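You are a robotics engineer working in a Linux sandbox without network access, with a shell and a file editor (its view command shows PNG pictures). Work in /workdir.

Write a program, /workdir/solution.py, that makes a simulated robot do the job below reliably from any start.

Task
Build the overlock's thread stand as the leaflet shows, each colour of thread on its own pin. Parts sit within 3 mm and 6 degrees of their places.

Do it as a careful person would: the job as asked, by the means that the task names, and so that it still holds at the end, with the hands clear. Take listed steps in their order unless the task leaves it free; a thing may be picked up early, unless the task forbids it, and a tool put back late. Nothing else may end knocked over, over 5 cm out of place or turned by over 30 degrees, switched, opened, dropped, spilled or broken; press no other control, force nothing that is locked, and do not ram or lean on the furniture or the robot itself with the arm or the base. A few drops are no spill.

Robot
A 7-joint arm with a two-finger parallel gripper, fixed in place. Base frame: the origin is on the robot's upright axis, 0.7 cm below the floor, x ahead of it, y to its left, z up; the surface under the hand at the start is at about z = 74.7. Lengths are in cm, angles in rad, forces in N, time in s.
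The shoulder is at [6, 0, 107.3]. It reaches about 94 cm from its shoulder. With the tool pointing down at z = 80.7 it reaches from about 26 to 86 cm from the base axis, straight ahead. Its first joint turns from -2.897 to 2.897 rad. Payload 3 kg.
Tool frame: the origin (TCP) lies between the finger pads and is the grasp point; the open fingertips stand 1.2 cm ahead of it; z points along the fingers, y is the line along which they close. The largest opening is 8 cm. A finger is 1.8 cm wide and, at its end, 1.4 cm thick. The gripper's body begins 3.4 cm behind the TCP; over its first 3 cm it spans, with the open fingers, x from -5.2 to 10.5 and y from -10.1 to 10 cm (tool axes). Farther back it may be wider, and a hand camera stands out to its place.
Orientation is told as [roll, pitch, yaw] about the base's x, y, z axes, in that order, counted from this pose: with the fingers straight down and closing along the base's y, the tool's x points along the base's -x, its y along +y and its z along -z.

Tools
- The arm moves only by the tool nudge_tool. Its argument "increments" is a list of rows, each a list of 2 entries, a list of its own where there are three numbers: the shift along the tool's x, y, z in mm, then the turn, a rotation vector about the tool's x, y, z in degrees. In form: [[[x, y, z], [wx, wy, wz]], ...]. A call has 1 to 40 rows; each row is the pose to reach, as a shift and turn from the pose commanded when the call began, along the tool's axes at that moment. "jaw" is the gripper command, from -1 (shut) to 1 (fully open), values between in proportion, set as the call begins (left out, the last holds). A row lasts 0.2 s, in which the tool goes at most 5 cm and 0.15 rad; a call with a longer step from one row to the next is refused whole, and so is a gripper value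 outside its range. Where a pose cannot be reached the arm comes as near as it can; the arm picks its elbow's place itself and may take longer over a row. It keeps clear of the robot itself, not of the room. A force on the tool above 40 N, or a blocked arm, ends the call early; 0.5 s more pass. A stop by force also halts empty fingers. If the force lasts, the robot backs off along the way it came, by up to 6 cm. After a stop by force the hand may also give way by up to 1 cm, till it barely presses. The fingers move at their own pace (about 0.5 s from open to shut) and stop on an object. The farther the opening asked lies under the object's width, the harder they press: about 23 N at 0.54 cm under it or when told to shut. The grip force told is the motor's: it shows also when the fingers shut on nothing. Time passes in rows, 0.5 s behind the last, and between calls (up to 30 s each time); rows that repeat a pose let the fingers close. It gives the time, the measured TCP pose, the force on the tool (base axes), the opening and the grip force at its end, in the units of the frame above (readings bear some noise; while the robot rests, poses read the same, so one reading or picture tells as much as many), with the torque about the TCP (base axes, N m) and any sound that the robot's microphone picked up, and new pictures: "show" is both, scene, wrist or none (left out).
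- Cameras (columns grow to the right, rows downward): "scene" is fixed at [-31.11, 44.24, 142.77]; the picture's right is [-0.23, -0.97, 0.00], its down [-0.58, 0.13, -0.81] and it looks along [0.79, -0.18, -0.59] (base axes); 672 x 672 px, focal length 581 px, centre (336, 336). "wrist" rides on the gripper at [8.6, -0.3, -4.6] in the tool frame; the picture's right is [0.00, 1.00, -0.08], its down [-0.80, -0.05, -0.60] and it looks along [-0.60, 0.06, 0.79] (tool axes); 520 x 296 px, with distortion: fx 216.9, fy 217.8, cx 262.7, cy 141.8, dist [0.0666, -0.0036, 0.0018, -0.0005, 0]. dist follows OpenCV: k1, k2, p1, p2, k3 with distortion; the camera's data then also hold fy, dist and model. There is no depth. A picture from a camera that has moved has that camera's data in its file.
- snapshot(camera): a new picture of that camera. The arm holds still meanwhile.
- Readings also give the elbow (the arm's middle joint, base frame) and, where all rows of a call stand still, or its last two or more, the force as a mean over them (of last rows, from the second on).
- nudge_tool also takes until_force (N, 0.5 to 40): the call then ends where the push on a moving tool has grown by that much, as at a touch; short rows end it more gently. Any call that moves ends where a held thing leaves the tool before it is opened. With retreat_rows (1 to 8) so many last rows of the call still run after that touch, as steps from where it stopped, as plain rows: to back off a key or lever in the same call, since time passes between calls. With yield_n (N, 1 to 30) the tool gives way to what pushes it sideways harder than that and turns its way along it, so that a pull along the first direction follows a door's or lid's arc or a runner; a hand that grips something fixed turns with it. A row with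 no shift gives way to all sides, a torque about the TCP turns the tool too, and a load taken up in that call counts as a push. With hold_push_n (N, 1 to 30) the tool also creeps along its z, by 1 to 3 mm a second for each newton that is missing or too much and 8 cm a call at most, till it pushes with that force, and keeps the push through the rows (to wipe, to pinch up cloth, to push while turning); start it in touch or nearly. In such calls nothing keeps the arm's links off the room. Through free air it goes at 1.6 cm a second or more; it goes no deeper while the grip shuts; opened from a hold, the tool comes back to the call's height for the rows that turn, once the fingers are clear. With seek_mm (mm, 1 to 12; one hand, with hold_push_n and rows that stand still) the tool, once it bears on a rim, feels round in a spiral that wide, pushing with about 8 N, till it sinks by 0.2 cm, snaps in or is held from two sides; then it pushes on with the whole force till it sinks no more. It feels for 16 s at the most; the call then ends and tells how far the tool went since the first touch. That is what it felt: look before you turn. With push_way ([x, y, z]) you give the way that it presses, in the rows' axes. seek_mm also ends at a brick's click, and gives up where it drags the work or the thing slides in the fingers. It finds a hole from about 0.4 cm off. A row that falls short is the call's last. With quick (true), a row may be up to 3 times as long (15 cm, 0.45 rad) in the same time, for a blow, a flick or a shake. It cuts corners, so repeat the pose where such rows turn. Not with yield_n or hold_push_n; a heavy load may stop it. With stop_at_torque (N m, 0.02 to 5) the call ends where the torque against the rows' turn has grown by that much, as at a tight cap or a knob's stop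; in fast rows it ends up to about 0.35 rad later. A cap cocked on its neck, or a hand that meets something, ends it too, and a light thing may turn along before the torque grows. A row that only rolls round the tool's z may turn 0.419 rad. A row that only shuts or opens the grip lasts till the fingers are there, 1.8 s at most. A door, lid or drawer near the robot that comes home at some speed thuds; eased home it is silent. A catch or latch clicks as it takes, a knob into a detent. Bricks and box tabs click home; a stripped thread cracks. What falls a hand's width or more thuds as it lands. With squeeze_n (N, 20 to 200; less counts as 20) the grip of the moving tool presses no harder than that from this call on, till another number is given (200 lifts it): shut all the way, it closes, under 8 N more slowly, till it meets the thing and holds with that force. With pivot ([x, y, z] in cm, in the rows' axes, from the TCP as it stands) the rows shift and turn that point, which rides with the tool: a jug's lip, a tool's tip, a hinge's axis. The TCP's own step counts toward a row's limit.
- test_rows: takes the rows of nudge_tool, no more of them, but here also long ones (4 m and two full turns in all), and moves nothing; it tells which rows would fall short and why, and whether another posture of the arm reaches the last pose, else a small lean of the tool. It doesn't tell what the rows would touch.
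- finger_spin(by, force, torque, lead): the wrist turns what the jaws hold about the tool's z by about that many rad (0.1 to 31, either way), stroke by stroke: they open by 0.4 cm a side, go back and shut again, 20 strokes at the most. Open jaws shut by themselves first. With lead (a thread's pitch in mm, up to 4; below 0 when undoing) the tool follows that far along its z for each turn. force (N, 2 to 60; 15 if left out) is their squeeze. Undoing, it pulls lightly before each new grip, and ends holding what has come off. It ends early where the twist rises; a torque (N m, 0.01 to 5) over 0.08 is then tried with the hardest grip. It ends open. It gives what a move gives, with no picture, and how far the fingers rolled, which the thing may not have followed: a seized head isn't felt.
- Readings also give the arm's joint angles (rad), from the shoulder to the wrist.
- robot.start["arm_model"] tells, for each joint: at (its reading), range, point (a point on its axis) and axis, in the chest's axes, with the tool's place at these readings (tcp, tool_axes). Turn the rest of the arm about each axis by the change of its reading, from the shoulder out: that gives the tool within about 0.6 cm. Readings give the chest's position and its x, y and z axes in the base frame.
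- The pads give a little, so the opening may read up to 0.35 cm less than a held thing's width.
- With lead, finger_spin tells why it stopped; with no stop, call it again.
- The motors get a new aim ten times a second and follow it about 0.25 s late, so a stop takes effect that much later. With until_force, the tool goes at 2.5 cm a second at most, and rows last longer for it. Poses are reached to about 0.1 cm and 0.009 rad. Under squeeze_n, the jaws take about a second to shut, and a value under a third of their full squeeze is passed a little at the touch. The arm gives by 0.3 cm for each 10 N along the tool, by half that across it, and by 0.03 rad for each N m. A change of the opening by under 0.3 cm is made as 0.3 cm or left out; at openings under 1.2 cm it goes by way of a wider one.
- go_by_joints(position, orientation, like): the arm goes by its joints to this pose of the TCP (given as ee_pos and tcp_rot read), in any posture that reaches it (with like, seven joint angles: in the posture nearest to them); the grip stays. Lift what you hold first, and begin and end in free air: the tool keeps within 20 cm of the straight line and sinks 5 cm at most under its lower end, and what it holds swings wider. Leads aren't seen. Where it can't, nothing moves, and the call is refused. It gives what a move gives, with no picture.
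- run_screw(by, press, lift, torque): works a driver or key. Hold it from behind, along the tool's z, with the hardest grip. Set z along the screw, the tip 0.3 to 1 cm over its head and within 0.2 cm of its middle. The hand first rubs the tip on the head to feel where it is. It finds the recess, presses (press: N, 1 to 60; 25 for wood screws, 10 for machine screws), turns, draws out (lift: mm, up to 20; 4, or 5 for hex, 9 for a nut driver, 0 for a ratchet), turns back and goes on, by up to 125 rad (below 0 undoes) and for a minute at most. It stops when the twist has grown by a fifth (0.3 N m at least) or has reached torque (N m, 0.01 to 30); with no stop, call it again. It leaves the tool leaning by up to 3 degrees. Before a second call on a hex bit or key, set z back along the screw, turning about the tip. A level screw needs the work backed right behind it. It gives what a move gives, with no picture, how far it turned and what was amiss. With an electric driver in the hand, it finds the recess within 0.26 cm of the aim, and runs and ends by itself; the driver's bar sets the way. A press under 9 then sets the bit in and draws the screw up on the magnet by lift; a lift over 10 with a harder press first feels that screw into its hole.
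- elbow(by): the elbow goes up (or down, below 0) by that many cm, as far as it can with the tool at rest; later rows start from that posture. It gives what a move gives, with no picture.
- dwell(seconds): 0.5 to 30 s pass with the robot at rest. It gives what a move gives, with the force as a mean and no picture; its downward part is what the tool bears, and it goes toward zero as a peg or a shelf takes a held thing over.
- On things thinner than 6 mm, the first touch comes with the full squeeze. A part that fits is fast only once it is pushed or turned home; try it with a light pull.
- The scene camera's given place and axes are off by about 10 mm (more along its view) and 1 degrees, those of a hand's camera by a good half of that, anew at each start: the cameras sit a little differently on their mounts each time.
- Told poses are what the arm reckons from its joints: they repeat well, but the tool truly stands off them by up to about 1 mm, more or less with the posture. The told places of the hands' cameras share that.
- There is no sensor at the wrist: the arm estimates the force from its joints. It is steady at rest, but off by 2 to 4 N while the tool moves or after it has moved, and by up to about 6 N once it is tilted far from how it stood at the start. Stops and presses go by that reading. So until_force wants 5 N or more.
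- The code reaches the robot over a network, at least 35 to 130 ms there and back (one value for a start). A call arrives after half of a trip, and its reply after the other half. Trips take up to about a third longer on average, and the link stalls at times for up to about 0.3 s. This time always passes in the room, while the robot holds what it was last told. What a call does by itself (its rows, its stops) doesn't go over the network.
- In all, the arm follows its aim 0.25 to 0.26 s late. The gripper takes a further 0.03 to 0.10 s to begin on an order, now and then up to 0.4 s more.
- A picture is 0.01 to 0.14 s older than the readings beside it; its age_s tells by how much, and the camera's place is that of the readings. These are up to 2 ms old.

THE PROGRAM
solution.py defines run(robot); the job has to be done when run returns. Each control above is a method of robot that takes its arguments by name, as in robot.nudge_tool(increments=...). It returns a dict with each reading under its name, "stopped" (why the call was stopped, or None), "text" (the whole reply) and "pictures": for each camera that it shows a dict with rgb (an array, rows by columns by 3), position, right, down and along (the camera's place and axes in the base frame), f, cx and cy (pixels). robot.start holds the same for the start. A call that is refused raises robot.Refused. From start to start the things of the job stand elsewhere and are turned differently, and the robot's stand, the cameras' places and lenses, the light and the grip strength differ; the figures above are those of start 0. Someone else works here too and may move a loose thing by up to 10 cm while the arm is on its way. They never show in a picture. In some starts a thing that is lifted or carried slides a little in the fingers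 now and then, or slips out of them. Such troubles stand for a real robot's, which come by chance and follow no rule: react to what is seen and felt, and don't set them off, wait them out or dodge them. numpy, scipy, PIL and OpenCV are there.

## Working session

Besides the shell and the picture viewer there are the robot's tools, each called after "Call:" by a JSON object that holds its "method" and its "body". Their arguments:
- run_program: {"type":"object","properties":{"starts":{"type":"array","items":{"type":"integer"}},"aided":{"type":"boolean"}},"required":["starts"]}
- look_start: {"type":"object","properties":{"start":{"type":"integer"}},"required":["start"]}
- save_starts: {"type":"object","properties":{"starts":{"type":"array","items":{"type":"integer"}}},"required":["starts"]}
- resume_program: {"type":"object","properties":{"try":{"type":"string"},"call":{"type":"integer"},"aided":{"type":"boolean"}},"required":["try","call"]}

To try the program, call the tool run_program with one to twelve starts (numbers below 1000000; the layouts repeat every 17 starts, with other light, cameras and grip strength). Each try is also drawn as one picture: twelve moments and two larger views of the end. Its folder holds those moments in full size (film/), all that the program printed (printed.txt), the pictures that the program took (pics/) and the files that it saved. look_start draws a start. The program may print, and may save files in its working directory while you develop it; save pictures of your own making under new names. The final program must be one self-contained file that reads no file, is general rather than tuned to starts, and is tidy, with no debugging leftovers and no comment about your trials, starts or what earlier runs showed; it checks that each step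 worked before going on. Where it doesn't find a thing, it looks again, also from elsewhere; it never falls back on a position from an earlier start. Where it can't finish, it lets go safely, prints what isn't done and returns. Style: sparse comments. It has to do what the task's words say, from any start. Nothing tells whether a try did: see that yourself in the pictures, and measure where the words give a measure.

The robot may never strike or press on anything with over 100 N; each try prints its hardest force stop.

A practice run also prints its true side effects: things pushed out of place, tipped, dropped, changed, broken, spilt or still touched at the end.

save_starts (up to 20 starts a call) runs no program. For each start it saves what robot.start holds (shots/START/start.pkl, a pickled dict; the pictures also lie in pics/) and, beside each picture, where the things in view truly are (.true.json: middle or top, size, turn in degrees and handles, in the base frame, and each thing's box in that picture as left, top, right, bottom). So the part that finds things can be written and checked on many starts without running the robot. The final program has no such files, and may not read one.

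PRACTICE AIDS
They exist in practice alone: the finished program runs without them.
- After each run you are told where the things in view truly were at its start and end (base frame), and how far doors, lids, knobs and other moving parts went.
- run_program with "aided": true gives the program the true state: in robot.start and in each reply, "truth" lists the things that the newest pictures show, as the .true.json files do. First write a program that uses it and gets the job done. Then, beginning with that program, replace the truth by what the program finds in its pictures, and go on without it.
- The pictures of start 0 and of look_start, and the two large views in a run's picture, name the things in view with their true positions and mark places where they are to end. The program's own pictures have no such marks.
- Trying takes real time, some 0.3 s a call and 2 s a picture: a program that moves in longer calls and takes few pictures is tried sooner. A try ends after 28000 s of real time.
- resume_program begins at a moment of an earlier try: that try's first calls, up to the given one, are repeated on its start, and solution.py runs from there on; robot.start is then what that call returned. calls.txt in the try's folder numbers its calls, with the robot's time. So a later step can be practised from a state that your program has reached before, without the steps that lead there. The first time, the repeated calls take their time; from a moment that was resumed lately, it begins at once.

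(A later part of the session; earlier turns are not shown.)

```bash
cd /workdir && cat src/g_arm.py src/h_plan.py
```

```text
# ---------------------------------------------------------------- moving

HAND_DOWN = np.diag([-1.0, 1, -1, 1])


class Arm:
    """The robot's controls in terms of poses, with its latest readings."""

    def __init__(self, robot):
        self.robot, self.chain, self.mount = robot, Chain(robot.start), np.eye(4)
        self.note(robot.start)
        self.aim = self.pose
        picture = robot.start["pictures"]["wrist"]
        self.camera = carry(inverse(self.pose), picture["position"])
        self.sight = np.array(picture["along"]) @ self.pose[:3, :3]

    def note(self, reply):
        self.pose = rigid(reply["ee_pos"], Rotation.from_euler("xyz", reply["tcp_rot"]).as_rotvec()) @ HAND_DOWN
        self.q, self.opening = np.array(reply["joint angles"]), reply["gripper_width"]
        self.force, self.stopped = np.array(reply["wrist_force"]), reply.get("stopped")
        return reply

    def call(self, control, **arguments):
        try:
            return self.note(control(**arguments))
        except self.robot.Refused as refusal:
            raise Trouble(f"a move was refused ({refusal})") from refusal

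    def follow(self, poses, **options):
        steps = inverse(self.aim) @ np.array(poses)
        rows = np.stack([10 * steps[:, :3, 3], Rotation.from_matrix(steps[:, :3, :3]).as_rotvec(degrees=True)], 1)
        return self.call(self.robot.nudge_tool, increments=rows.tolist(), **options)

    def arrive(self, goal):
        if self.stopped or distance(self.pose, goal) > 1.0 or angle_between(self.pose, goal) > 0.15:
            self.aim = self.pose
            raise Trouble("the arm was held up")
        self.aim = goal

    def steps(self, goal, pace):
        count = min(40, int(max(distance(self.aim, goal) / pace, angle_between(self.aim, goal) / 0.08)) + 1)
        return [blend(self.aim, goal, (i + 1) / count) for i in range(count)]

    def line(self, goal, pace=1.5):
        """Goes straight to the goal, by at most `pace` a row."""
        self.path(self.steps(goal, pace))

    def rise(self, height, pace=1.5):
        self.line(shifted(self.aim, UP * height), pace)

    def path(self, poses):
        self.follow(poses)
        self.arrive(poses[-1])

    def lower(self, depth, pace, force, stir=0.0):
        """Goes down, in small circles if it stirs, till it touches; tells how far short it stayed."""
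        goal, opening = shifted(self.aim, -UP * depth), self.opening
        poses = np.array(self.steps(goal, pace))
        poses[:-1, :3, 3] += np.resize(circle(stir, 0, count=6), (len(poses) - 1, 3))
        self.follow(poses, until_force=force)
        shorts = self.pose[2, 3] - poses[:, 2, 3]
        reached = abs(shorts).argmin()
        self.aim = shifted(poses[reached], UP * shorts[reached]) if self.stopped else goal
        if self.opening < opening / 2:
            raise Trouble("the grip was lost")
        return shorts[-1]

    def swing(self, q):
        count = int(np.abs((q - self.q) * [1, 1, 1, 1, 0.6, 0.6, 0.3]).max() / 0.9) + 1
        postures = np.linspace(self.q, q, count + 1)[1:]
        for posture, pose in zip(postures, self.chain.forward(postures)[0]):
            angles = Rotation.from_matrix((pose @ HAND_DOWN)[:3, :3]).as_euler("xyz")
            try:
                self.call(self.robot.go_by_joints, position=pose[:3, 3].tolist(), orientation=angles.tolist(),
                          like=posture.tolist())
            except Trouble:
                self.creep(posture)
            self.arrive(pose)

    def creep(self, q):
        """Goes the joints' way to a posture by rows, ready to stop at a touch."""
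        for poses in np.split(self.chain.forward(np.linspace(self.q, q, 81)[1:])[0], 2):
            self.follow(poses, until_force=15)
            self.arrive(poses[-1])

    def jaws(self, width):
        self.follow([self.aim], jaw=float(np.clip(width / 4 - 1, -1, 1)))

    def look(self):
        picture = self.follow([self.aim], show="wrist")["pictures"]["wrist"]
        return View(picture, self.mount, self.pose, self.opening)

# ---------------------------------------------------------------- planning

# Boxes round the hand in the tool's axes: the low corner, the high corner and the margin to keep.
HAND = [((-2.6, -10.3, -10), (2.6, 10.3, -3.4), 0.4), ((-5.3, -2.4, -8.5), (-2.5, 2.4, -3.4), 0.5),
        ((2.5, -2, -10), (9, 2, -6), 0.6), ((-4.5, -9.5, -16), (4.5, 10, -10), 0.8),
        ((-5.3, -5.3, -27), (5.3, 5.3, -12), 0.8)]
FOREARM = ((-7, -12, -7), (7, 12, 40), 1.0)
TILTS = np.radians([0, 12, -12, 22, -20, 33, -33, 45, -45, 56, -52, 68, -68, 86, -86, 105, -110])
HOVER = 8.0

Stop = collections.namedtuple("Stop", "cost pose q")
Grasp = collections.namedtuple("Grasp", "cost part seat grip opening stop")


class Seat:
    """A place on a carrier, or on the table if there is none.

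    A part enters it from `depth` above and may be left to slide the last stretch. `square` is half
    the width of a square joint, counted below zero where the part brings the hole."""

    def __init__(self, carrier, place, depth=0.0, slide=0.0, square=0.0):
        scale = carrier.scale if carrier else 1
        self.carrier, self.place = carrier, shifted(place, place[:3, 3] * (scale - 1))
        self.depth, self.slide, self.square = depth * scale, slide, square * scale

    @property
    def pose(self):
        return self.carrier.pose @ self.place if self.carrier else self.place

    def tipped(self, pose, way, angle):
        """A pose that is tipped over the corner of the joint's mouth that lies this way."""
        corner = self.pose[:3, 3] + UP * self.depth + way * abs(self.square) * np.sqrt(2)
        return rigid(corner, np.cross(UP, way) * angle) @ shifted(pose, -corner)


class Room:
    """Tells how much room the arm has among some things on the table."""

    def __init__(self, arm, table, clouds):
        self.chain, self.table = arm.chain, table
        self.camera = (arm.camera + (-1.3, -1.7, -3), arm.camera + (2.3, 1.7, 1.1), 0.6)
        self.clouds = [np.float32(cloud) for cloud in clouds]

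    def boxes(self, opening):
        half = opening / 2
        boxes = HAND + [self.camera]
        for thick, z0, z1, margin in ((1.5, -1.0, 1.2, 0.15), (2.9, -3.4, -1.0, 0.3)):
            boxes += [((-0.9, y, z0), (0.9, y + thick, z1), margin) for y in (half, -half - thick)]
        return boxes

    def forearms(self, q):
        _, points, axes = self.chain.forward(q)
        frames = np.tile(np.eye(4), (len(q), 1, 1))
        frames[:, :3] = np.stack([np.cross(axes[:, 4], axes[:, 5]), axes[:, 5], -axes[:, 4], points[:, 5]], -1)
        return frames

    def slack(self, frames, boxes):
        """For each frame, how far its boxes stay from the table and from each thing, beyond their margins."""
        corners = [np.array(list(itertools.product(*zip(low, high)))) for low, high, _ in boxes]
        corners = np.einsum("nij,bcj->nbci", frames[:, :3, :3], corners) + frames[:, None, None, :3, 3]
        slack = np.full((len(frames), 1 + len(self.clouds)), 8.0)
        slack[:, 0] = (corners[..., 2].min(2) - [margin for *_, margin in boxes]).min(1) - self.table
        least, most = corners.min((0, 1, 2)) - 8, corners.max((0, 1, 2)) + 8
        back = np.float32(inverse(frames))
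        for k, cloud in enumerate(self.clouds, 1):
            points = cloud[((cloud > least) & (cloud < most)).all(1)]
            local = back[:, :3, :3] @ points.T + back[:, :3, 3:]
            for low, high, margin in boxes if len(points) else ():
                outside = np.maximum(np.float32(low)[:, None] - local, local - np.float32(high)[:, None])
                slack[:, k] = np.minimum(slack[:, k], outside.max(1).min(1) - margin)
        return slack

    def rate(self, poses, opening, rise):
        """A posture and a cost for each pose that the tool is to reach from `rise` above it."""
        q, cost = np.zeros((len(poses), 7)), np.full(len(poses), np.inf)
        slack = self.slack(poses, self.boxes(opening))
        free = slack.min(1) >= 0
        if free.any():
            q[free], strain = self.chain.postures(poses[free])
            above, reached = self.chain.solve(q[free], shifted(poses[free], UP * rise))
            slack = np.minimum(slack[free], self.slack(self.forearms(q[free]), [FOREARM]))
            total = (strain + self.chain.strain(above)) / 2 + 1.5 * np.exp(-slack[:, 1:] / 1.2).sum(1)
            total += 3 * (1 + poses[free, 2, 2]) + 30 * poses[free, 2, 1] ** 2
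            cost[free] = np.where(reached & (slack.min(1) >= 0), total, np.inf)
        return q, cost

    def route(self, start, goal, boxes):
        """The lowest roomy way between two stops: straight up, across by the joints and straight down.

        Gives the two stops at the top."""
        best, least = None, np.inf
        for height in np.arange(12, 62, 4):
            tops = [self.lifted(stop, self.table + height, boxes) for stop in (start, goal)]
            if None in tops:
                continue
            count = int(np.abs((tops[1].q - tops[0].q) * [4, 4, 3, 3, 1, 1, 1]).max() / 0.2) + 2
            q = np.linspace(tops[0].q, tops[1].q, count)
            slack = min(self.slack(self.chain.forward(q)[0], boxes).min(), self.slack(self.forearms(q), [FOREARM]).min())
            cost = height / 10 + 20 * np.exp(-slack / 1.2)
            if slack > 1 and cost < least:
                best, least = tops, cost
            if least < height / 10 + 0.4:
                break
        if best is None:
            raise Trouble("there is no clear way")
        return best

    def lifted(self, stop, height, boxes):
        """The stop at a height over another, drawn toward the robot if that is out of reach."""
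        inward = unit((self.chain.shoulder - stop.pose[:3, 3]) * [1, 1, 0])
        for pull in (0, 2, 4, 7, 11):
            shift = UP * max(height - stop.pose[2, 3], 0) + inward * pull
            leg = np.array([shifted(stop.pose, shift * share) for share in np.linspace(0, 1, 9)])
            q, reached = self.chain.solve([stop.q], leg[-1:], 12)
            if reached[0]:
                slack = self.slack(leg, boxes).min(1) if pull else np.zeros(1)
                return Stop(0, leg[-1], q[0]) if slack.min() > min(slack[0], 0.5) - 0.2 else None
        return None

    def landing(self, part, hold, width, seat, bias=0.0):
        """The easiest stop to let go of a part on a seat, held with the tool at `hold` in its axes."""
        opening = min(width + 1.2, 8.0)
        poses = seat.pose @ part.shape.spins @ hold
        short = np.zeros(len(poses))
        while seat.slide:
            slack = self.slack(shifted(poses, short[:, None] * UP), self.boxes(opening)).min(1)
            tight = (slack < 0) & (short < seat.slide)
            if not tight.any():
                break
            short[tight] = np.minimum(short + 0.1 - slack, seat.slide)[tight]
        poses = shifted(poses, short[:, None] * UP)
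        q, cost = self.rate(poses, opening, seat.depth + 4)
        cost += 0.3 * short + bias
        return Stop(cost.min(), poses[cost.argmin()], q[cost.argmin()])

    def grasp(self, part, seat=None):
        """The easiest way to take a part, such that it can be set on the seat."""
        best = Grasp(np.inf, part, seat, None, None, None)
        itself = copy.copy(self)
        itself.table, itself.clouds = -np.inf, [np.float32(part.shape.cloud * part.scale)]
        for grip, tilt in itertools.product(part.shape.grips, TILTS):
            # Fitting takes a firm grip, and a camera that doesn't hang too low to see the stand.
            if seat and seat.carrier and not (grip.firm and tilt > -0.4):
                continue
            width, cost = grip.width * part.scale, grip.cost + 1.5 * abs(tilt)
            if not part.stands():
                cost += 0.1 * ((part.world(grip.point) - part.middle())[:2] ** 2).sum()
            hold = tool_pose(np.array(grip.point) * part.scale, grip.heading, tilt)
            if cost > best.cost or itself.slack(hold[None], HAND + [self.camera]).min() < 0:
                continue
            poses = part.pose @ part.shape.spins @ hold
            lack = 0.08 - self.slack(poses, self.boxes(width)[-4:])
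            poses = shifted(poses, UP * np.clip(lack, 0, [0.9] + [0.45] * len(self.clouds)).max(1, keepdims=True))
            for spare in (2.4, 1.0):
                opening = min(width + spare, 8.0)
                q, costs = self.rate(poses, opening, HOVER)
                i = costs.argmin()
                total = cost + costs[i] + (2.4 - spare)
                if seat and total < best.cost:
                    hold = inverse(part.pose @ part.shape.spins[i]) @ poses[i]
                    total += self.landing(part, hold, width, seat).cost
                if total < best.cost:
                    best = Grasp(total, part, seat, grip, opening, Stop(0, poses[i], q[i]))
                if np.isfinite(costs[i]):
                    break
        return best

    def clearings(self, part, spots):
        """Roomy seats for a part on the table, within easy reach; upright ones come first."""
        things, table = KDTree(np.vstack(self.clouds)[:, :2]), KDTree(spots[:, :2])
        spots = spots[abs(np.linalg.norm((spots - self.chain.shoulder)[:, :2], axis=1) - 56) < 12]
        worth = np.minimum(things.query(spots[:, :2])[0], 16) - 0.06 * np.linalg.norm(spots - part.middle(), axis=1)
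        chosen = []
        for _ in range(4):
            chosen.append(spots[worth.argmax()])
            worth[np.linalg.norm(spots - chosen[-1], axis=1) < 9] = -np.inf
        for rest, spot in itertools.product(part.shape.rests, chosen):
            bearing = np.arctan2(*(spot - self.chain.shoulder)[1::-1])
            for turn in (0,) if part.shape.turns > 1 and rest[2, 2] > 0.9 else (-np.pi / 2, np.pi, np.pi / 2):
                pose = part.resting(rest, spot, bearing + turn)
                ground = part.at(pose).world(part.shape.cloud)[:, :2]
                if things.query(ground)[0].min() > 2.5 and table.query(ground)[0].max() < 5:
                    yield Seat(None, pose, slide=0.9 * (part.at(pose).middle()[2] < self.table + 3))
```

```bash
cd /workdir && sed -n 1,270p src/i_job.py
```

```text
# ---------------------------------------------------------------- the job

TABLE_GUESS = 74.5
MOST_MOVES = 45
GAP = 0.6
LEAN = 0.33
FEELERS = [np.zeros(3), *circle(0.07, 0, count=3), *-circle(0.15, 0, count=3), *circle(0.27, 0, count=6)]
STEPS = {DISH: "dishes", ADAPTER: "adapters", CONE: "cones", MAST: "mast", GUIDE: "guide arm"}


def seats_on(base):
    def pins(height, slide):
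        return [Seat(base, upright((*pin, height)), PIN_TOP - height, slide) for pin in PINS]

    return {DISH: pins(PLATE_TOP, 4), ADAPTER: pins(PLATE_TOP + DISH_FLOOR, 4), CONE: pins(PLATE_TOP + DISH_FLOOR, 2),
            MAST: [Seat(base, upright((*SOCKET, PLATE_TOP)), SOCKET_TOP - PLATE_TOP, square=0.7)],
            GUIDE: [Seat(base, upright((*SOCKET, PLATE_TOP + MAST_SHOULDER)), MAST_TOP - MAST_SHOULDER, square=-0.45)]}


class Builder:
    def __init__(self, robot):
        self.arm, self.bench = Arm(robot), None
        self.held = self.hold = self.first_hold = self.width = self.loaded = None
        self.seats, self.mounted, self.lost = {}, {}, []
        scene = robot.start["pictures"]["scene"]
        eye, along = np.array(scene["position"]), np.array(scene["along"])
        self.centre = eye + along * (TABLE_GUESS - eye[2]) / along[2]

    # -- getting about

    def room(self, *without):
        if self.bench is None:
            return Room(self.arm, TABLE_GUESS + 30, [])
        things = [part for part in self.bench.parts if part not in (*without, self.held)]
        return Room(self.arm, self.bench.table, [part.world(part.shape.cloud) for part in things])

    def bearing(self, point):
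        return np.arctan2(*(point - self.arm.chain.shoulder)[1::-1])

    def above(self, stop, rise):
        pose = shifted(stop.pose, UP * rise)
        return Stop(0, pose, self.arm.chain.solve([stop.q], pose[None])[0][0])

    def travel(self, stop):
        arm, room = self.arm, self.room()
        if distance(arm.aim, stop.pose) > 2.5 or np.abs(arm.q - stop.q).max() > 0.3:
            boxes = room.boxes(arm.opening)
            if self.held:
                load = carry(inverse(self.hold), self.held.shape.cloud * self.held.scale)
                boxes.append((load.min(0), load.max(0), 0.3))
            up, across = room.route(Stop(0, arm.aim, arm.q), stop, boxes)
            if distance(arm.aim, up.pose) > 0.3:
                arm.line(up.pose, 3.0)
            arm.swing(across.q)
        if distance(arm.aim, stop.pose) > 0.1 or angle_between(arm.aim, stop.pose) > 0.01:
            arm.line(stop.pose)

    def look_at(self, point, heading, tilt, height):
        """A picture of a point from a height over it, with the hand about so as the room allows."""
        poses = np.array([tool_pose(point, heading + turn, tilt + lean)
                          for turn in np.radians(range(0, 360, 30)) for lean in (0, -0.3, 0.3)])
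        sight = poses[:, :3, :3] @ self.arm.sight
        poses = shifted(poses, sight * height / np.minimum(sight[:, 2:], -0.3) - poses[:, :3, :3] @ self.arm.camera)
        wish = 4 * angle_between(poses[0], poses) ** 2
        for rise in (0, 6, 12):
            q, cost = self.room().rate(shifted(poses, UP * rise), 12, 3)
            i = (cost + wish).argmin()
            if np.isfinite(cost[i]):
                self.travel(Stop(0, shifted(poses[i], UP * rise), q[i]))
                return [self.look()]
        return []

    def look(self):
        view = self.arm.look()
        if self.held:
            self.check_hold(view)
            view.load = self.held.at(self.held.pose)
        return view

    # -- finding the things

    def sweep(self, aside=0.0):
        arm, views = self.arm, []
        for radius, heading, tilt, bearings in ((50, np.pi, 0.4, (-52, -26, 0, 26, 52)),
                                                (92, np.pi, -0.2, (40, 13, -13, -40)),
                                                (72, -1.0, 0.5, (-28, 0, 28))):
            for bearing in self.bearing(self.centre) + aside + np.radians(bearings):
                point = carry(upright([*arm.chain.shoulder[:2], TABLE_GUESS], bearing), (radius, 0, 0))
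                views += self.look_at(point, bearing + heading, tilt, 40 + 10 * tilt)
        return views

    def explore(self):
        arm = self.arm
        arm.rise(max(TABLE_GUESS + 36 - arm.aim[2, 3], 0), 3.0)
        views, missing = [], "everything"
        for aside in (0, 0.25, -0.25):
            views += self.sweep(aside)
            try:
                bench = Bench(views, self.centre)
            except Trouble:
                continue
            missing = ", ".join(map(str, bench.take_stock(views, self.bearing(self.centre) - np.pi / 2)))
            if not missing:
                break
        else:
            raise Trouble(f"not found: {missing}")
        self.bench, self.base = bench, bench.all(BASE)[0]
        for turn in (-1.6, 2.6):
            views += self.look_at(self.base.middle(), self.bearing(self.base.middle()) + turn, 0.0, 18)
        bench.calibrate([part for part in bench.parts if part.shape is not LEAFLET], views, 2)
        self.threads = self.read(views)

    def read(self, views):
        eye = self.arm.chain.shoulder
        leaflets = [leaflet for leaflet in self.bench.all(LEAFLET) if leaflet.local(eye)[1] < 0]
        leaflets.sort(key=lambda leaflet: distance(leaflet.pose, self.base.pose))
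        for turn, leaflet in itertools.product((0, 0.4, -0.4), leaflets):
            point = leaflet.world(carry(PAGE, PAGE_CONES.mean((0, 1))))
            views = views + self.look_at(point, yaw_of(leaflet.pose) - np.pi / 2 + turn, -0.2, 18)
            threads = read_leaflet(leaflet, views)
            if threads:
                return threads
        raise Trouble("the leaflet can't be read")

    def refit(self, part, view, spread):
        """How well a view bears out a part within about `spread` of where it was, and its pose there."""
        before = part.pose
        turn = spread / 2 if part.shape is MAST and part.stands() else spread / np.ptp(part.shape.cloud, axis=0).max()
        credit = self.bench.credit(part, [view], freedom=(spread, spread, 0, 0, 0, turn, 0), slide=3 + int(8 * spread))
        trace("seen", part, round(credit, 2), (part.pose - before)[:2, 3], check=part)  # DEV
        pose, part.pose = part.pose, before
        return credit, pose

    def seen(self, part, view, spread):
        credit, pose = self.refit(part, view, spread)
        if credit > SURE:
            self.relocate(part, pose)
        return credit > SURE

    def gone(self, part, view):
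        """Whether a part should show plainly in a view and doesn't."""
        sighting = Sighting(part, view, self.bench.parts)
        return (sighting.share > 0.7 or len(sighting.edges) > 50) and self.refit(part, view, 0.3)[0] < 0.7 * SURE

    def confirm(self, part, view):
        """Whether a part is where it should be; if the view doesn't show that, others are taken."""
        point = part.middle()
        more = (self.look_at(point, self.bearing(point) + turn, 0.3, 25) for turn in (np.pi, -1.8))
        return any(self.seen(part, view, 0.2) for views in itertools.chain([[view]], more) for view in views)

    def relocate(self, part, pose):
        for rider in self.mounted if part is self.base else ():
            rider.pose = pose @ inverse(part.pose) @ rider.pose
        part.pose = pose

    def loose(self):
        return [part for part in self.bench.parts if part.shape.grips and part not in self.mounted]

    def miss(self, part):
        print(f"The {part} is not where it should be.")
        self.bench.parts.remove(part)
        self.mounted.pop(part, None)
        self.lost.append(part)

    def look_round(self, point, turns, height):
        return [view for turn in turns for view in self.look_at(point, self.bearing(point) + turn, 0.25, height)]

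    def search(self, part):
        """Finds a lost part: close to where it was last known first, then all over the table."""
        bench, views, around = self.bench, [], part.middle()
        around[2] = bench.table
        riders = self.mounted if part is self.base else ()
        for turns, aside in (((np.pi, -2.0, -0.8), 0), ((0.5, 2.2), 0), ((), 0), ((), 0.25)):
            views += self.look_round(around, turns, 32) if turns else self.sweep(aside)
            pose = bench.find_again(part, bench.survey(views, around, 30) if turns else bench.survey(views), riders)
            if pose is not None and pose[2, 2] < 0.9999:
                middle = part.at(pose).middle()
                close = self.look_round(middle, (-0.5, -1.8, np.pi, 1.8), 22)
                pose = bench.find_again(part, bench.survey(close or views, middle, 15), riders)
                views += close
            if pose is not None:
                bench.parts.append(part)
                self.lost.remove(part)
                return self.relocate(part, pose)
        raise DeadEnd(f"the {part} is nowhere to be seen")

    # -- handling

    def pick(self, grasp):
        """Takes a part; tells False if that has to be planned anew as things lie elsewhere."""
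        arm, part = self.arm, grasp.part
        planned = part.pose
        self.travel(self.above(grasp.stop, HOVER))
        arm.jaws(grasp.opening)
        view = self.look()
        if not self.seen(part, view, 0.6):
            self.miss(part)
        for other in self.loose():
            if other is not part and np.linalg.norm(other.middle() - view.eye) < 35 and self.gone(other, view):
                self.miss(other)
        if self.lost or distance(part.pose, planned) > 0.6 or angle_between(part.pose, planned) > 0.1:
            return False
        hover = shifted(part.pose @ inverse(planned) @ grasp.stop.pose, UP * HOVER)
        arm.line(hover)
        width = grasp.grip.width * part.scale
        if arm.lower(HOVER, 0.5, 12) < 0.3:
            arm.jaws(0)
        trace("grip", part, round(arm.opening - width, 2), round(grasp.cost, 1), "tilt", round(np.degrees(np.arcsin(arm.pose[2, 0]))))  # DEV
        if not -0.7 < arm.opening - width < 0.4:
            arm.jaws(grasp.opening)
            arm.line(hover)
            raise Trouble(f"the grip on the {part} failed")
        hold = inverse(part.pose) @ arm.pose
        off_centre = carry(inverse(hold), np.array(grasp.grip.point) * part.scale)[1]
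        self.held, self.width, self.loaded = part, width, part.shape is GUIDE or not part.stands()
        self.hold = self.first_hold = hold @ rigid((0, off_centre, 0))
        self.mounted.pop(part, None)
        arm.line(hover, 1.0)
        return True

    def check_hold(self, view):
        """Measures how the held part sits in the fingers: it may have slid down, or turned under a load."""
        part, tool = self.held, view.tool
        if self.arm.opening < self.width / 2:
            raise Trouble("the grip was lost")
        others, last = [self.base, *self.mounted], tool @ inverse(self.hold)
        count = max(len(Sighting(part.at(last), view, others).edges), 12)

        def guess(pose, doubt, freedom=(0.05, 0.04, 0.05, 0.003, 0.004, 0.003, 0), slide=0):
            trial = part.at(pose)
            fit(trial, [view], others, freedom, tool, slide)
            values = Sighting(trial, view, others, 1.5).agreement()
            return values.sum() / max(len(values), count) - doubt, trial.pose

        guesses = [guess(tool @ inverse(self.first_hold), 0)]
        guesses += [guess(shifted(last, -UP * drop), (2.5 + 0.3 * abs(drop)) / count) for drop in np.arange(-0.9, 3.4, 0.15)]
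        for turn in np.arange(-0.6, 0.61, 0.1) if self.loaded else ():
            turned = tool @ rigid(turn=(0, turn, 0)) @ inverse(self.hold)
            guesses.append(guess(turned, 0.18 + 2 / count, (0.3, 0.04, 0.3, 0.005, 0.06, 0.005, 0), 14))
        best = np.argmax([credit for credit, _ in guesses])
        part.pose = guesses[best][1]
        trace("hold", part, round(guesses[0][0], 2), round(guesses[best][0], 2), count, "SLID" * bool(best), best, check=part)  # DEV
        self.hold = inverse(part.pose) @ tool
        if best:
            self.first_hold = self.hold

    def aligned(self, seat, rise=0.0):
        """The tool's pose that has the held part on its seat, or that far over it."""
        poses = seat.pose @ self.held.shape.spins @ self.hold
        return shifted(poses[angle_between(self.arm.aim, poses).argmin()], UP * rise)

    def approach(self, seat):
        """Brings the held part over its seat with both freshly measured; tells how far it is to slide."""
        arm, part = self.arm, self.held
        for attempt in range(5):
            turns = angle_between(arm.aim, seat.pose @ part.shape.spins @ self.hold)
            stop = self.room().landing(part, self.hold, self.width, seat, 0.3 * (turns > 0.13))
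            if np.isinf(stop.cost):
                raise Trouble(f"there is no room to set the {part} down")
            short = round(stop.pose[2, 3] - (seat.pose @ self.hold)[2, 3], 2) if seat.slide else 0
            self.travel(self.above(stop, seat.depth - short + 4))
            view = self.look()
            if seat.carrier and not attempt and not self.confirm(seat.carrier, view):
                self.miss(seat.carrier)
                self.search(seat.carrier)
            aligned = self.aligned(seat, seat.depth + 4)
            if distance(aligned, arm.aim) < 0.3 and angle_between(aligned, arm.aim) < 0.05:
                return short
```

```bash
cd /workdir && sed -n 271,530p src/i_job.py
```

```text
        raise Trouble(f"the {part} won't come into line")

    def hover(self, seat, aside):
        """Holds the part just over its seat's mouth."""
        for _ in range(4):
            self.arm.line(shifted(self.aligned(seat, seat.depth + GAP), aside), 0.8)
            self.look()
            if distance(shifted(self.aligned(seat, seat.depth + GAP), aside), self.arm.aim) < 0.08:
                break

    def lean_in(self, seat):
        """Starts a square joint: a corner goes in first, is drawn against the walls and is set upright."""
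        arm, room = self.arm, self.room()
        mouth = shifted(arm.aim, -UP * GAP)
        ways = circle(1, 0, count=8)[1::2] @ seat.pose[:3, :3].T
        poses = np.array([seat.tipped(mouth, way, LEAN) for way in ways])
        q, reached = arm.chain.solve([arm.q] * len(ways), poses, 12)
        reached &= room.slack(poses, room.boxes(arm.opening)[:-4]).min(1) > 0
        if not reached.any():
            return arm.lower(GAP, 0.2, 8)
        way = ways[np.where(reached, arm.chain.strain(q) + ways @ seat.pose[:3, 1], np.inf).argmin()]
        # The mast's top gives way by its play, so the guide arm has to be drawn farther.
        first, last = (-0.3, 0.3) if seat.square > 0 else (0.3, -0.75)
        arm.path([shifted(seat.tipped(mouth, way, share * LEAN), UP * GAP + share * first * way)
                  for share in np.linspace(0.1, 1, 10)])
        sunk = 0.5 - arm.lower(GAP + 0.5, 0.08, 7)
        trace("lean", way, round(sunk, 2), arm.force, bool(arm.stopped))  # DEV
        stages = np.vstack([np.linspace((LEAN, first), (LEAN, last), 9), np.linspace((LEAN, last), (0, last), 15)])
        arm.path([shifted(seat.tipped(mouth, way, angle), draw * way - UP * sunk) for angle, draw in stages])

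    def enter(self, seat, feeler):
        """Starts the held part on its seat; tells whether it went in."""
        arm = self.arm
        self.hover(seat, feeler)
        mouth, self.loaded = arm.aim[2, 3] - GAP, True
        if seat.square:
            self.lean_in(seat)
        stir = 0.12 if feeler.any() and not seat.square else 0
        stuck = arm.lower(arm.aim[2, 3] - mouth + 1.0, 0.06 if stir else 0.2, 12, stir)
        trace("enter", self.held, round(stuck, 2), arm.force, feeler)  # DEV
        if stuck < 0.3 and seat.square:
            arm.line(self.aligned(seat, self.height(seat)), 0.1)
        return stuck < 0.3

    def height(self, seat):
        return self.arm.aim[2, 3] - self.aligned(seat)[2, 3]

    def sink(self, seat, short):
        """Takes the held part down till it is `short` of its seat; tells whether it got there."""
        arm, leeway = self.arm, 0.3 + 0.05 * self.held.shape.height
        if self.height(seat) - short > 0.5:
            arm.lower(self.height(seat) - short - 0.3, 0.5, 14)
        arm.lower(np.clip(self.height(seat) - short, 0, 1) + (0.05 if short else leeway + 0.25), 0.12, 7)
        view = self.look()
        goal = self.aligned(seat, short)
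        trace("down", self.held, round(short, 2), (arm.pose - goal)[:3, 3], round(angle_between(arm.pose, goal), 3), arm.force)  # DEV
        there = abs(arm.pose[2, 3] - goal[2, 3]) < leeway and angle_between(arm.pose, goal) < 0.12
        return there and not (seat.carrier and self.gone(seat.carrier, view))

    def put(self, seat):
        arm = self.arm
        short = self.approach(seat)
        for feeler in FEELERS if seat.carrier else FEELERS[:3]:
            entered = not seat.carrier or self.enter(seat, feeler)
            if entered and self.sink(seat, short):
                arm.rise(arm.pose[2, 3] - arm.aim[2, 3] - 0.05, 0.2)
                return self.let_go(seat.pose, max(seat.depth - short + 3, 7))
            arm.rise(max(seat.depth + GAP - self.height(seat), 0.3), 0.5)
            if entered:
                short = self.approach(seat)
        if seat.carrier:
            raise Trouble(f"the {self.held} won't go onto its place")
        self.lay_down()

    def lay_down(self):
        """Lowers the held part till it bears on something, and lets go."""
        self.arm.lower(self.arm.aim[2, 3] - self.bench.table, 0.6, 8)
        self.let_go(self.arm.pose @ inverse(self.hold), 7)

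    def let_go(self, pose, rise):
        self.held.pose, self.held = pose, None
        self.arm.jaws(self.width + 1.2)
        self.arm.rise(rise)

    def move(self, grasp):
        """Takes a part to its seat; tells whether it is seen there afterwards."""
        if not self.pick(grasp):
            return False
        part = grasp.part
        try:
            self.put(grasp.seat)
        except Trouble:
            if self.still_held():
                raise
            if np.linalg.norm((part.pose - grasp.seat.pose)[:2, 3]) > 1:
                self.miss(part)
                return False
            part.pose = grasp.seat.pose
        if part.shape is GUIDE and grasp.seat.carrier:
            part.pose = part.pose @ SAG
        if self.confirm(part, self.look()):
            return True
        self.miss(part)
        return False

    def still_held(self):
        if self.held:
            self.arm.jaws(0)
            if self.arm.opening < self.width / 2:
                print(f"The {self.held} has slipped out.")
                self.let_go(self.arm.pose @ inverse(self.hold), 7)
        return self.held is not None

    # -- making room

    def parking(self, part, seat=None):
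        """How to move a part to a clear spot from which it can go on to its seat, or at least be stood up."""
        room = self.room(part)
        if np.isinf(room.grasp(part).cost):
            return None
        for clearing in room.clearings(part, self.bench.spots):
            parked, grasp = part.at(clearing.pose), room.grasp(part, clearing)
            onward = seat if parked.stands() else next(room.clearings(parked, self.bench.spots))
            if np.isfinite(grasp.cost) and np.isfinite(room.grasp(parked, onward).cost):
                return grasp
        return None

    def uncovered(self):
        """The parts that have nothing mounted over them."""
        covered = [part for part, later in itertools.combinations(self.mounted, 2)
                   if np.linalg.norm((part.pose - later.pose)[:2, 3]) < 2]
        return [part for part in self.bench.parts if part.shape.grips and part not in covered]

    def park(self, part, seat=None):
        grasp = self.parking(part, seat)
        return grasp and self.move(grasp)

    def make_room(self, seats):
        """Brings one of the parts to where it is easy to take, or else moves aside what is in its way."""
        for grasp in filter(None, itertools.starmap(self.parking, seats.items())):
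            return self.move(grasp)
        for count, part in itertools.product((1, 2, 3), seats):
            near = sorted(set(self.uncovered()) - {part}, key=lambda other: distance(other.centred(), part.centred()))
            near = sorted(near[:5], key=lambda other: (other in self.mounted, other.shape.height))
            for blockers in itertools.combinations(near, count):
                if np.isinf(self.room(part, *blockers).grasp(part).cost):
                    continue
                if blockers[-1] not in self.mounted:
                    for grasp in filter(None, map(self.parking, blockers)):
                        return self.move(grasp)
                elif self.parking(blockers[0]):
                    # What comes off the stand is put back next, so the part has to be got out now.
                    return all(map(self.park, blockers)) and self.park(part, seats[part])
        raise DeadEnd(f"the {part} can't be reached")

    def set_down(self):
        """Puts whatever is still held on a clear spot of the table."""
        if self.still_held():
            part, room = self.held, self.room()
            for seat in room.clearings(part, self.bench.spots):
                if np.isfinite(room.landing(part, self.hold, self.width, seat).cost):
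                    return self.put(seat)
            raise Trouble(f"there is no room for the {part}")

    def withdraw(self):
        """Leaves the hand empty and high over the table."""
        arm = self.arm
        try:
            self.set_down()
        except Trouble:
            if self.still_held():
                self.lay_down()
        arm.rise(np.clip(TABLE_GUESS + 40 - arm.aim[2, 3], 0, 25))

    # -- building

    def install(self, seats):
        """Puts the easiest of some parts on its seat, or prepares for that."""
        best = None
        for part in sorted(seats, key=lambda part: np.linalg.norm(part.middle() - self.arm.chain.shoulder)):
            if best is None or best.cost > 3.5:
                grasp = self.room(part).grasp(part, seats[part])
                best = grasp if best is None or grasp.cost < best.cost else best
        if np.isinf(best.cost):
            self.make_room(seats)
        elif self.move(best):
            self.mounted[best.part] = best.seat

    def hemmed_in(self, seats):
        """Those of some parts that would be harder to take once the others are on their seats."""
        hemmed = {}
        for part, seat in seats.items():
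            room = self.room(*seats)
            cost = room.grasp(part).cost
            room.clouds += [np.float32(other.at(seats[other].pose).world(other.shape.cloud))
                            for other in seats if other is not part]
            if room.grasp(part).cost > cost + 1:
                hemmed[part] = seat
        return hemmed

    def free_seats(self, shape):
        return [seat for seat in self.seats[shape] if seat not in self.mounted.values()]

    def undone(self):
        return [shape for shape in STEPS if not self.seats or self.free_seats(shape)]

    def next_seats(self):
        """The parts of which one is to go on next, each with its seat."""
        shape = self.undone()[0]
        parts = [part for part in self.loose() if part.shape is shape]
        if shape is not CONE:
            return dict.fromkeys(parts, self.free_seats(shape)[0])
        seats = {cone: self.seats[CONE][self.threads.index(cone.colour)] for cone in parts}
        return self.hemmed_in(seats) or seats

    def build(self):
        self.explore()
        print("The leaflet shows:", ", ".join(self.threads))
        self.seats = seats_on(self.base)
        for _ in range(MOST_MOVES):
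            try:
                self.set_down()
                while self.lost:
                    self.search(self.lost[0])
                if not self.undone():
                    return self.inspect()
                self.install(self.next_seats())
            except Trouble as trouble:
                print(f"Trying again, as {trouble}.")
        raise DeadEnd("it took too many tries")

    def inspect(self):
        """A last look at the parts that can still be seen."""
        point = self.base.middle()
        views = self.look_at(point, self.bearing(point) + np.pi, 0.3, 36) or [self.look()]
        for part in list(self.mounted):
            if part.shape in (CONE, GUIDE) and not self.confirm(part, views[0]):
                del self.mounted[part]
        if self.undone():
            raise DeadEnd("not everything has stayed in its place")


def run(robot):
    builder = Builder(robot)
    try:
        builder.build()
        print("The thread stand is built.")
    except (Trouble, DeadEnd) as trouble:
        print(f"Stopped, as {trouble}. Not done: {', '.join(map(STEPS.get, builder.undone()))}.")
    try:
        builder.withdraw()
    except Trouble as trouble:
        print(f"The hand may not be clear, as {trouble}.")
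```

```bash
cd /workdir && sed -n 58,85p src/f_find.py; cat dev/wrap.py dev/drop.py dev/eptest.py dev/eps.py dev/common.py dev/ed.py
```

```text
class Survey:
    """Views of a square of the table, laid over each other as seen from above."""

    CELL = 0.4

    def __init__(self, views, hue, centre, reach):
        steps = np.arange(-reach, reach, self.CELL)
        self.grid = centre + np.stack(np.meshgrid(steps, steps, 0), -1)[:, :, 0]
        self.views, self.tones, self.layers = views, [relative_tones(view, hue) for view in views], {}
        bare = np.nan_to_num(nearness(self.stack(0), (0, 0, 0)))
        self.bare = np.float32(ndimage.gaussian_filter(bare, (0, 1, 1)).max(0))
        slopes = (np.square(np.gradient(self.layer(1), axis=(0, 1))) @ [1, 4, 4]).sum(0)
        self.lines = np.float32(np.nan_to_num(slopes / (slopes + 0.04 ** 2)))

    def stack(self, height):
        points, stack = self.grid + UP * height, []
        for view, tones in zip(self.views, self.tones):
            stack.append(np.where(view.shows(points)[..., None], sample(tones, view.project(points)), np.nan))
        return np.array(stack)

    def layer(self, height):
        """The middle one of the views' tones at a height over the table."""
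        height = round(height)
        if height not in self.layers:
            stack = np.sort(self.stack(height), 0)
            count = np.isfinite(stack).sum(0, keepdims=True)


import pickle as _pickle, time as _time, traceback as _tb
np.set_printoptions(precision=2,suppress=True,linewidth=200)
_run=run; _LOG=[]; _OUT=[None]; _TRUTH=[[]]
_NAMES={'base':'thread stand base','dish':'cone dish','adapter':'cone adapter','cone':'overlock cone','mast':'square mast','guide arm':'thread guide arm',"mast's block":'mast block'}
def trace(*a,check=None):
    s=' '.join(map(str,a))
    if check is not None:
        c=[t for t in _TRUTH[0] if t['name']==_NAMES[check.shape.name]]
        if c:
            m=check.world((check.shape.cloud.max(0)+check.shape.cloud.min(0))/2); t=min(c,key=lambda t:np.linalg.norm(t['centre']-m))
            s+=f" | err {m-t['centre']} tilt {np.degrees(np.arccos(min(1,check.pose[2,2]))):.1f}/{t['tilt']}"
            if check.shape.turns<24: s+=f" yaw {wrap(np.degrees(yaw_of(check.pose))-t['yaw'],360/check.shape.turns):.1f}"
    _print(len(_LOG),s,file=_OUT[0],flush=True)
_print=print
def print(*a): _print(*a); trace('>>',*a)
class _Proxy:
    def __init__(s,r): s._r=r; s.start=r.start; s.Refused=r.Refused
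    def __getattr__(s,n):
        def f(**k):
            try: o=getattr(s._r,n)(**k)
            except s.Refused as e: _LOG.append((n,k,str(e))); trace('REFUSED',n,e); raise
            _LOG.append((n,k,o))
            if o.get('pictures') and 'truth' in o: _TRUTH[0]=o['truth']
            if o.get('stopped') and 'as was asked' not in o['stopped']: trace('STOP',o['stopped'][:150])
            for l in o['text'].split('\n'):
                if 'sound' in l or 'hear' in l: trace('SOUND',l[:150])
            return o
        return f
def run(robot):
    _OUT[0]=open('log.txt','w'); t=_time.time(); c=_time.process_time()
    try: _run(_Proxy(robot))
    except Exception: trace(_tb.format_exc()); raise
    finally:
        trace('real',round(_time.time()-t),'cpu',round(_time.process_time()-c))
        if type(robot).__name__!='Replayed': _pickle.dump((robot.start,_LOG),open('log.pkl','wb'))
        _pickle.dump(_STATES,open('states.pkl','wb'))


_STATES={}
_SHAPES={s.name:s for s in (BASE,DISH,ADAPTER,CONE,MAST,GUIDE,BLOCK,LEAFLET)}
def _snap(b):
    if b.bench is None: return None
    P=b.bench.parts+b.lost
    return dict(mount=b.arm.mount.copy(),aim=b.arm.aim.copy(),camera=b.arm.camera,sight=b.arm.sight,parts=[(p.shape.name,p.pose.copy(),p.scale,p.colour,p in b.mounted,p in b.lost) for p in P],
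        held=P.index(b.held) if b.held else None,hold=b.hold,first_hold=b.first_hold,width=b.width,hue=b.bench.hue,centre=b.bench.centre,spots=b.bench.spots,threads=getattr(b,'threads',None))
_look=Builder.look
def _looked(b):
    try: return _look(b)
    finally: _STATES[len(_LOG)]=_snap(b)
Builder.look=_looked


# ---- practice harness: lets go of parts on the way, to exercise the recovery
_CHANCE={'dish':.3,'adapter':.3,'cone':.5,'mast':1,'guide arm':1}; _MOST={'dish':2,'adapter':2,'cone':3,'mast':3,'guide arm':1}
_RNG=[None]; _DROPS=collections.Counter()
_travel=Builder.travel; _put=Builder.put
def _put2(b,seat):
    if _RNG[0] is None: _RNG[0]=np.random.default_rng(int(abs(b.centre).sum()*1e4))
    n=b.held.shape.name
    b._drop=bool(seat.carrier) and _DROPS[n]<_MOST[n] and _RNG[0].random()<_CHANCE[n]
    return _put(b,seat)
def _travel2(b,stop):
    if not (b.held and getattr(b,'_drop',0)): return _travel(b,stop)
    b._drop=False; _DROPS[b.held.shape.name]+=1; r=_RNG[0]; arm=b.arm; share=min(r.uniform(0.1,1.05),.95)
    def swing(q):
        del arm.swing
        p0=arm.aim[:3,3].copy(); arm.swing(arm.q+share*(q-arm.q))
        way=unit(unit((arm.aim[:3,3]-p0)*[1,1,0])*.3+r.normal(size=3)*[1,1,0])
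        goal=rigid(turn=np.cross(UP,way)*r.uniform(0,.05 if b.held.shape is MAST else .2))@arm.aim; goal[:3,3]=arm.aim[:3,3]
        arm.line(goal); arm.jaws(b.width+.5); trace('>> DROP',b.held,round(share,2)); arm.jaws(0)
        raise Trouble('dropped')
    arm.swing=swing
    try: _travel(b,stop)
    finally: arm.__dict__.pop('swing',None)
Builder.travel=_travel2; Builder.put=_put2
MOST_MOVES=70
def _skip(b,part):
    trace('>> SKIP',part,[t for t in _TRUTH[0] if t['name']==_NAMES[part.shape.name] and (t['tilt']>3 or part.shape in (MAST,GUIDE))])
    seat=b.seats[CONE][b.threads.index(part.colour)] if part.shape is CONE else b.free_seats(part.shape)[0]
    b.mounted={part:seat,**b.mounted}
_search=Builder.search; _make_room=Builder.make_room
def _search2(b,part):
    try: _search(b,part)
    except DeadEnd:
        if part.shape in (MAST,GUIDE,BASE): raise
        b.lost.remove(part); b.bench.parts.append(part); seen={}
        for n,k,o in _LOG[-70:]:
            for t in o['truth'] if not isinstance(o,str) and o.get('pictures') else ():
                if t['name']==_NAMES[part.shape.name] and min(np.linalg.norm(p.middle()-t['centre']) for p in b.bench.all(part.shape) if p is not part)>1: seen=t
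        part.pose=upright(np.array(seen.get('centre',[0,-90,0]))-UP*part.shape.height/2); _skip(b,part)
def _make_room2(b,seats):
    try: _make_room(b,seats)
    except DeadEnd:
        part=list(seats)[0]
        if part.shape in (MAST,GUIDE): raise
        trace('>> UNREACHABLE'); _skip(b,part)
Builder.search=_search2; Builder.make_room=_make_room2
from eps import *
fs=[f for f in sorted(glob.glob('/workdir/eps/*.pkl'))]
sel=sys.argv[1]; ns=[int(x) for x in sys.argv[2].split(',')]; quiet=len(sys.argv)>3
last=[None]
def tr(*a,**k): last[0]=a[3:5]
common.trace=tr; bad=tot=0
for f in fs:
    e,b,p,views,t=episode(f)
    if not any(s=='all' or s in f or s==p.shape.name for s in sel.split(',')) or t is None: continue
    out=[]; wrong=0
    for n in ns:
        if n>len(views): continue
        T=[x for x in e['truths'][:n] if x] or [t]
        if np.ptp([x['centre'] for x in T],axis=0).max()>.3 or np.linalg.norm((p.middle()-T[0]['centre'])[:2])>25: continue
        t=T[0]; t0=time.time(); tot+=1
        pose=b.find_again(p,b.survey(views[:n],p.middle(),30),())
        if pose is None: out.append(f'{n}: NONE'); wrong+=1; continue
        err=np.linalg.norm(p.at(pose).world((p.shape.cloud.max(0)+p.shape.cloud.min(0))/2)-t['centre']); dt=np.degrees(np.arccos(np.clip(pose[2,2],-1,1)))-t['tilt']
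        w=err>.4 or abs(dt)>5; wrong+=w
        out.append(f"{n}: {'WRONG '*int(w)}{err:.2f} {dt:.1f} c{last[0][0]} {time.time()-t0:.0f}s")
    bad+=wrong
    if wrong or not quiet: print(f[13:-4].replace('_start',''),p,t['tilt'],' | '.join(out),flush=True)
print(bad,'of',tot)
from common import *
import common,os
NAMES={'base':'thread stand base','dish':'cone dish','adapter':'cone adapter','cone':'overlock cone','mast':'square mast','guide arm':'thread guide arm',"mast's block":'mast block'}
def bench_of(s):
    b=Bench.__new__(Bench); b.hue=s['hue']; b.centre=s['centre'].copy(); b.spots=s['spots']
    P=[Part(SHAPES[n],p.copy(),sc,c) for n,p,sc,c,m,l in s['parts']]
    b.parts=[p for p,x in zip(P,s['parts']) if not x[5]]; b.lost=[p for p,x in zip(P,s['parts']) if x[5]]; b.mounted=[p for p,x in zip(P,s['parts']) if x[4]]
    b.scale=[p for p in P if p.shape is BASE][0].scale; return b
def collect(run):
    st,L=pickle.load(open(f'/workdir/runs/{run}/log.pkl','rb')); S=pickle.load(open(f'/workdir/runs/{run}/states.pkl','rb')); out=[]; cur=None
    for i,s in S.items():
        if s is None or isinstance(L[i-1][2],str) or 'wrist' not in L[i-1][2]['pictures']: continue
        lost=[x for x in s['parts'] if x[5]]
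        key=lost and (lost[0][0],lost[0][1].tobytes())
        if not key: cur=None; continue
        if cur is None or cur['key']!=key: cur=dict(key=key,run=run,i=i,s=s,looks=[],start={k:v for k,v in st.items()}); out.append(cur)
        if len(cur['looks'])<17: cur['looks'].append((i,L[i-1][2]))
    for e in out:
        b=bench_of(e['s']); p=b.lost[0]; T=[]
        for i,o in e['looks']:
            c=[t for t in o['truth'] if t['name']==NAMES[p.shape.name] and min([np.linalg.norm(q.middle()-t['centre']) for q in b.all(p.shape)]+[9])>1.5]
            T.append(min(c,key=lambda t:np.linalg.norm((p.middle()-t['centre'])[:2])) if c else None)
        e['truths']=T
        pickle.dump(e,open(f"/workdir/eps/{run}_{e['i']:04d}.pkl",'wb'))
def episode(f):
    e=pickle.load(open(f if '/' in f else f'/workdir/eps/{f}.pkl','rb')); b=bench_of(e['s']); m=e['s']['mount'].copy()
    views=[View(o['pictures']['wrist'],m,tool_of(o),o['gripper_width']) for i,o in e['looks']]
    T=[t for t in e['truths'][:7] if t] or [t for t in e['truths'] if t] or [None]
    return e,b,b.lost[0],views,T[-1]
if __name__=='__main__':
    os.makedirs('/workdir/eps',exist_ok=True)
    for r in sys.argv[1:]: collect(r)
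import pickle,sys,glob,json,time
sys.path.insert(0,'/workdir/dev')
from sheet import sheet
for _f in sorted(glob.glob('/workdir/src/*.py')): exec(compile(open(_f).read(),_f,'exec'))
np.set_printoptions(precision=3,suppress=True,linewidth=170)
SETS={0:'runs/004_start0',**{s:f'runs/005_start{s}' for s in (1,5,8,9,12,14)}}
def truth_parts(truth):
    base=[t for t in truth if t['name']=='thread stand base'][0]; s=base['size'][0]/31.6; out=[]
    K={'thread stand base':BASE,'cone dish':DISH,'cone adapter':ADAPTER,'overlock cone':CONE,'square mast':MAST,'thread guide arm':GUIDE,'mast block':BLOCK}
    for t in truth:
        if t['name'] in K and t['tilt']<5:
            pose=upright([*t['centre'][:2],t['foot_top_z'][0] if abs(t['foot_top_z'][0]-base['foot_top_z'][0])>.3 else base['foot_top_z'][0]],np.radians(t['yaw']))
            if K[t['name']] is GUIDE: pose=pose@rigid((0,2.8*s,0))
            out.append(Part(K[t['name']],pose,s))
    return out
def tool_of(o): return rigid(o['ee_pos'],Rotation.from_euler('xyz',o['tcp_rot']).as_rotvec())@np.diag([-1.,1,-1,1])
def load(s):
    L=pickle.load(open('/workdir/'+SETS[s]+'/log.pkl','rb')); mount=np.eye(4)
    key=lambda o:[t['centre'] for t in o['truth'] if t['name']=='overlock cone']
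    L=[(t,o) for t,o in L if np.abs(np.array(key(o))-key(L[0][1])).max()<.3]
    views=[View(o['pictures']['wrist'],mount,tool_of(o),o['gripper_width']) for t,o in L]
    for v,(t,o) in zip(views,L): v.tag=t
    tr=list(L[0][1]['truth'])
    for t,o in L:
        for x in o['truth']:
            if not any(y['name']==x['name'] and np.abs(np.array(x['centre'])-y['centre']).max()<1 for y in tr): tr.append(x)
    return L,views,tr
def draw(view,parts,k=3,roi=None,sight=True,reach=1.5):
    im=cv2.resize(np.uint8(np.clip(view.rgb[...,::-1]*(130/max(60,np.median(view.rgb))),0,255)),None,fx=k,fy=k,interpolation=cv2.INTER_CUBIC)
    for p in parts:
        S=Sighting(p,view,parts,reach)
        if not len(S.edges): continue
        px=view.project(p.world(S.edges['point']))
        for a,b,w in zip(px,S.targets,S.agreement()):
            cv2.circle(im,tuple(np.rint(((a+.5)*k-.5)*16).astype(int)),16,(0,255,0) if w>.4 else (0,0,255),-1,cv2.LINE_AA,4)
    if roi is not None:
        c=np.rint((view.project(np.array(roi[0]))+.5)*k).astype(int); h=roi[1]//2
        c=np.clip(c,0,im.shape[1::-1])
        im=cv2.copyMakeBorder(im,h,h,h,h,0)[c[1]:c[1]+2*h,c[0]:c[0]+2*h]
    return im
def shot(s):
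    st=pickle.load(open(f'/workdir/shots/{s}/start.pkl','rb')); tr=[]
    for c in('scene','wrist'):
        j=json.load(open(f'/workdir/shots/{s}/pics/000_{c}.true.json')); j=j if isinstance(j,list) else j['things']
        for x in j:
            if not any(y['centre']==x['centre'] for y in tr): tr.append(x)
    return st,tr
trace=lambda *a,**k:None
SHAPES={s.name:s for s in (BASE,DISH,ADAPTER,CONE,MAST,GUIDE,BLOCK,LEAFLET)}
class Look: pass
def looks(run):
    st,L=pickle.load(open(f'/workdir/runs/{run}/log.pkl','rb')); S=pickle.load(open(f'/workdir/runs/{run}/states.pkl','rb'))
    for i,s in S.items():
        if s is None or 'wrist' not in L[i-1][2]['pictures']: continue
        o=L[i-1][2]; k=Look(); k.i=i; k.s=s; k.o=o; k.run=run
        k.parts=[Part(SHAPES[n],p.copy(),sc,c) for n,p,sc,c,m,l in s['parts']]; k.mounted=[p for p,x in zip(k.parts,s['parts']) if x[4]]
        k.held=None if s['held'] is None else k.parts.pop(s['held']); k.base=[p for p in k.parts if p.shape is BASE][0]
        k.view=View(o['pictures']['wrist'],s['mount'].copy(),tool_of(o),o['gripper_width']); k.view.load=k.held
        yield k
def sub(p,*pairs):
    s=open(p).read()
    for a,b in pairs:
        assert s.count(a)==1,(p,a,s.count(a)); s=s.replace(a,b)
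    open(p,'w').write(s)
def cut(p,a,b,new):
    s=open(p).read(); i=s.index(a); j=s.index(b,i) if b else len(s); open(p,'w').write(s[:i]+new+s[j:])
```

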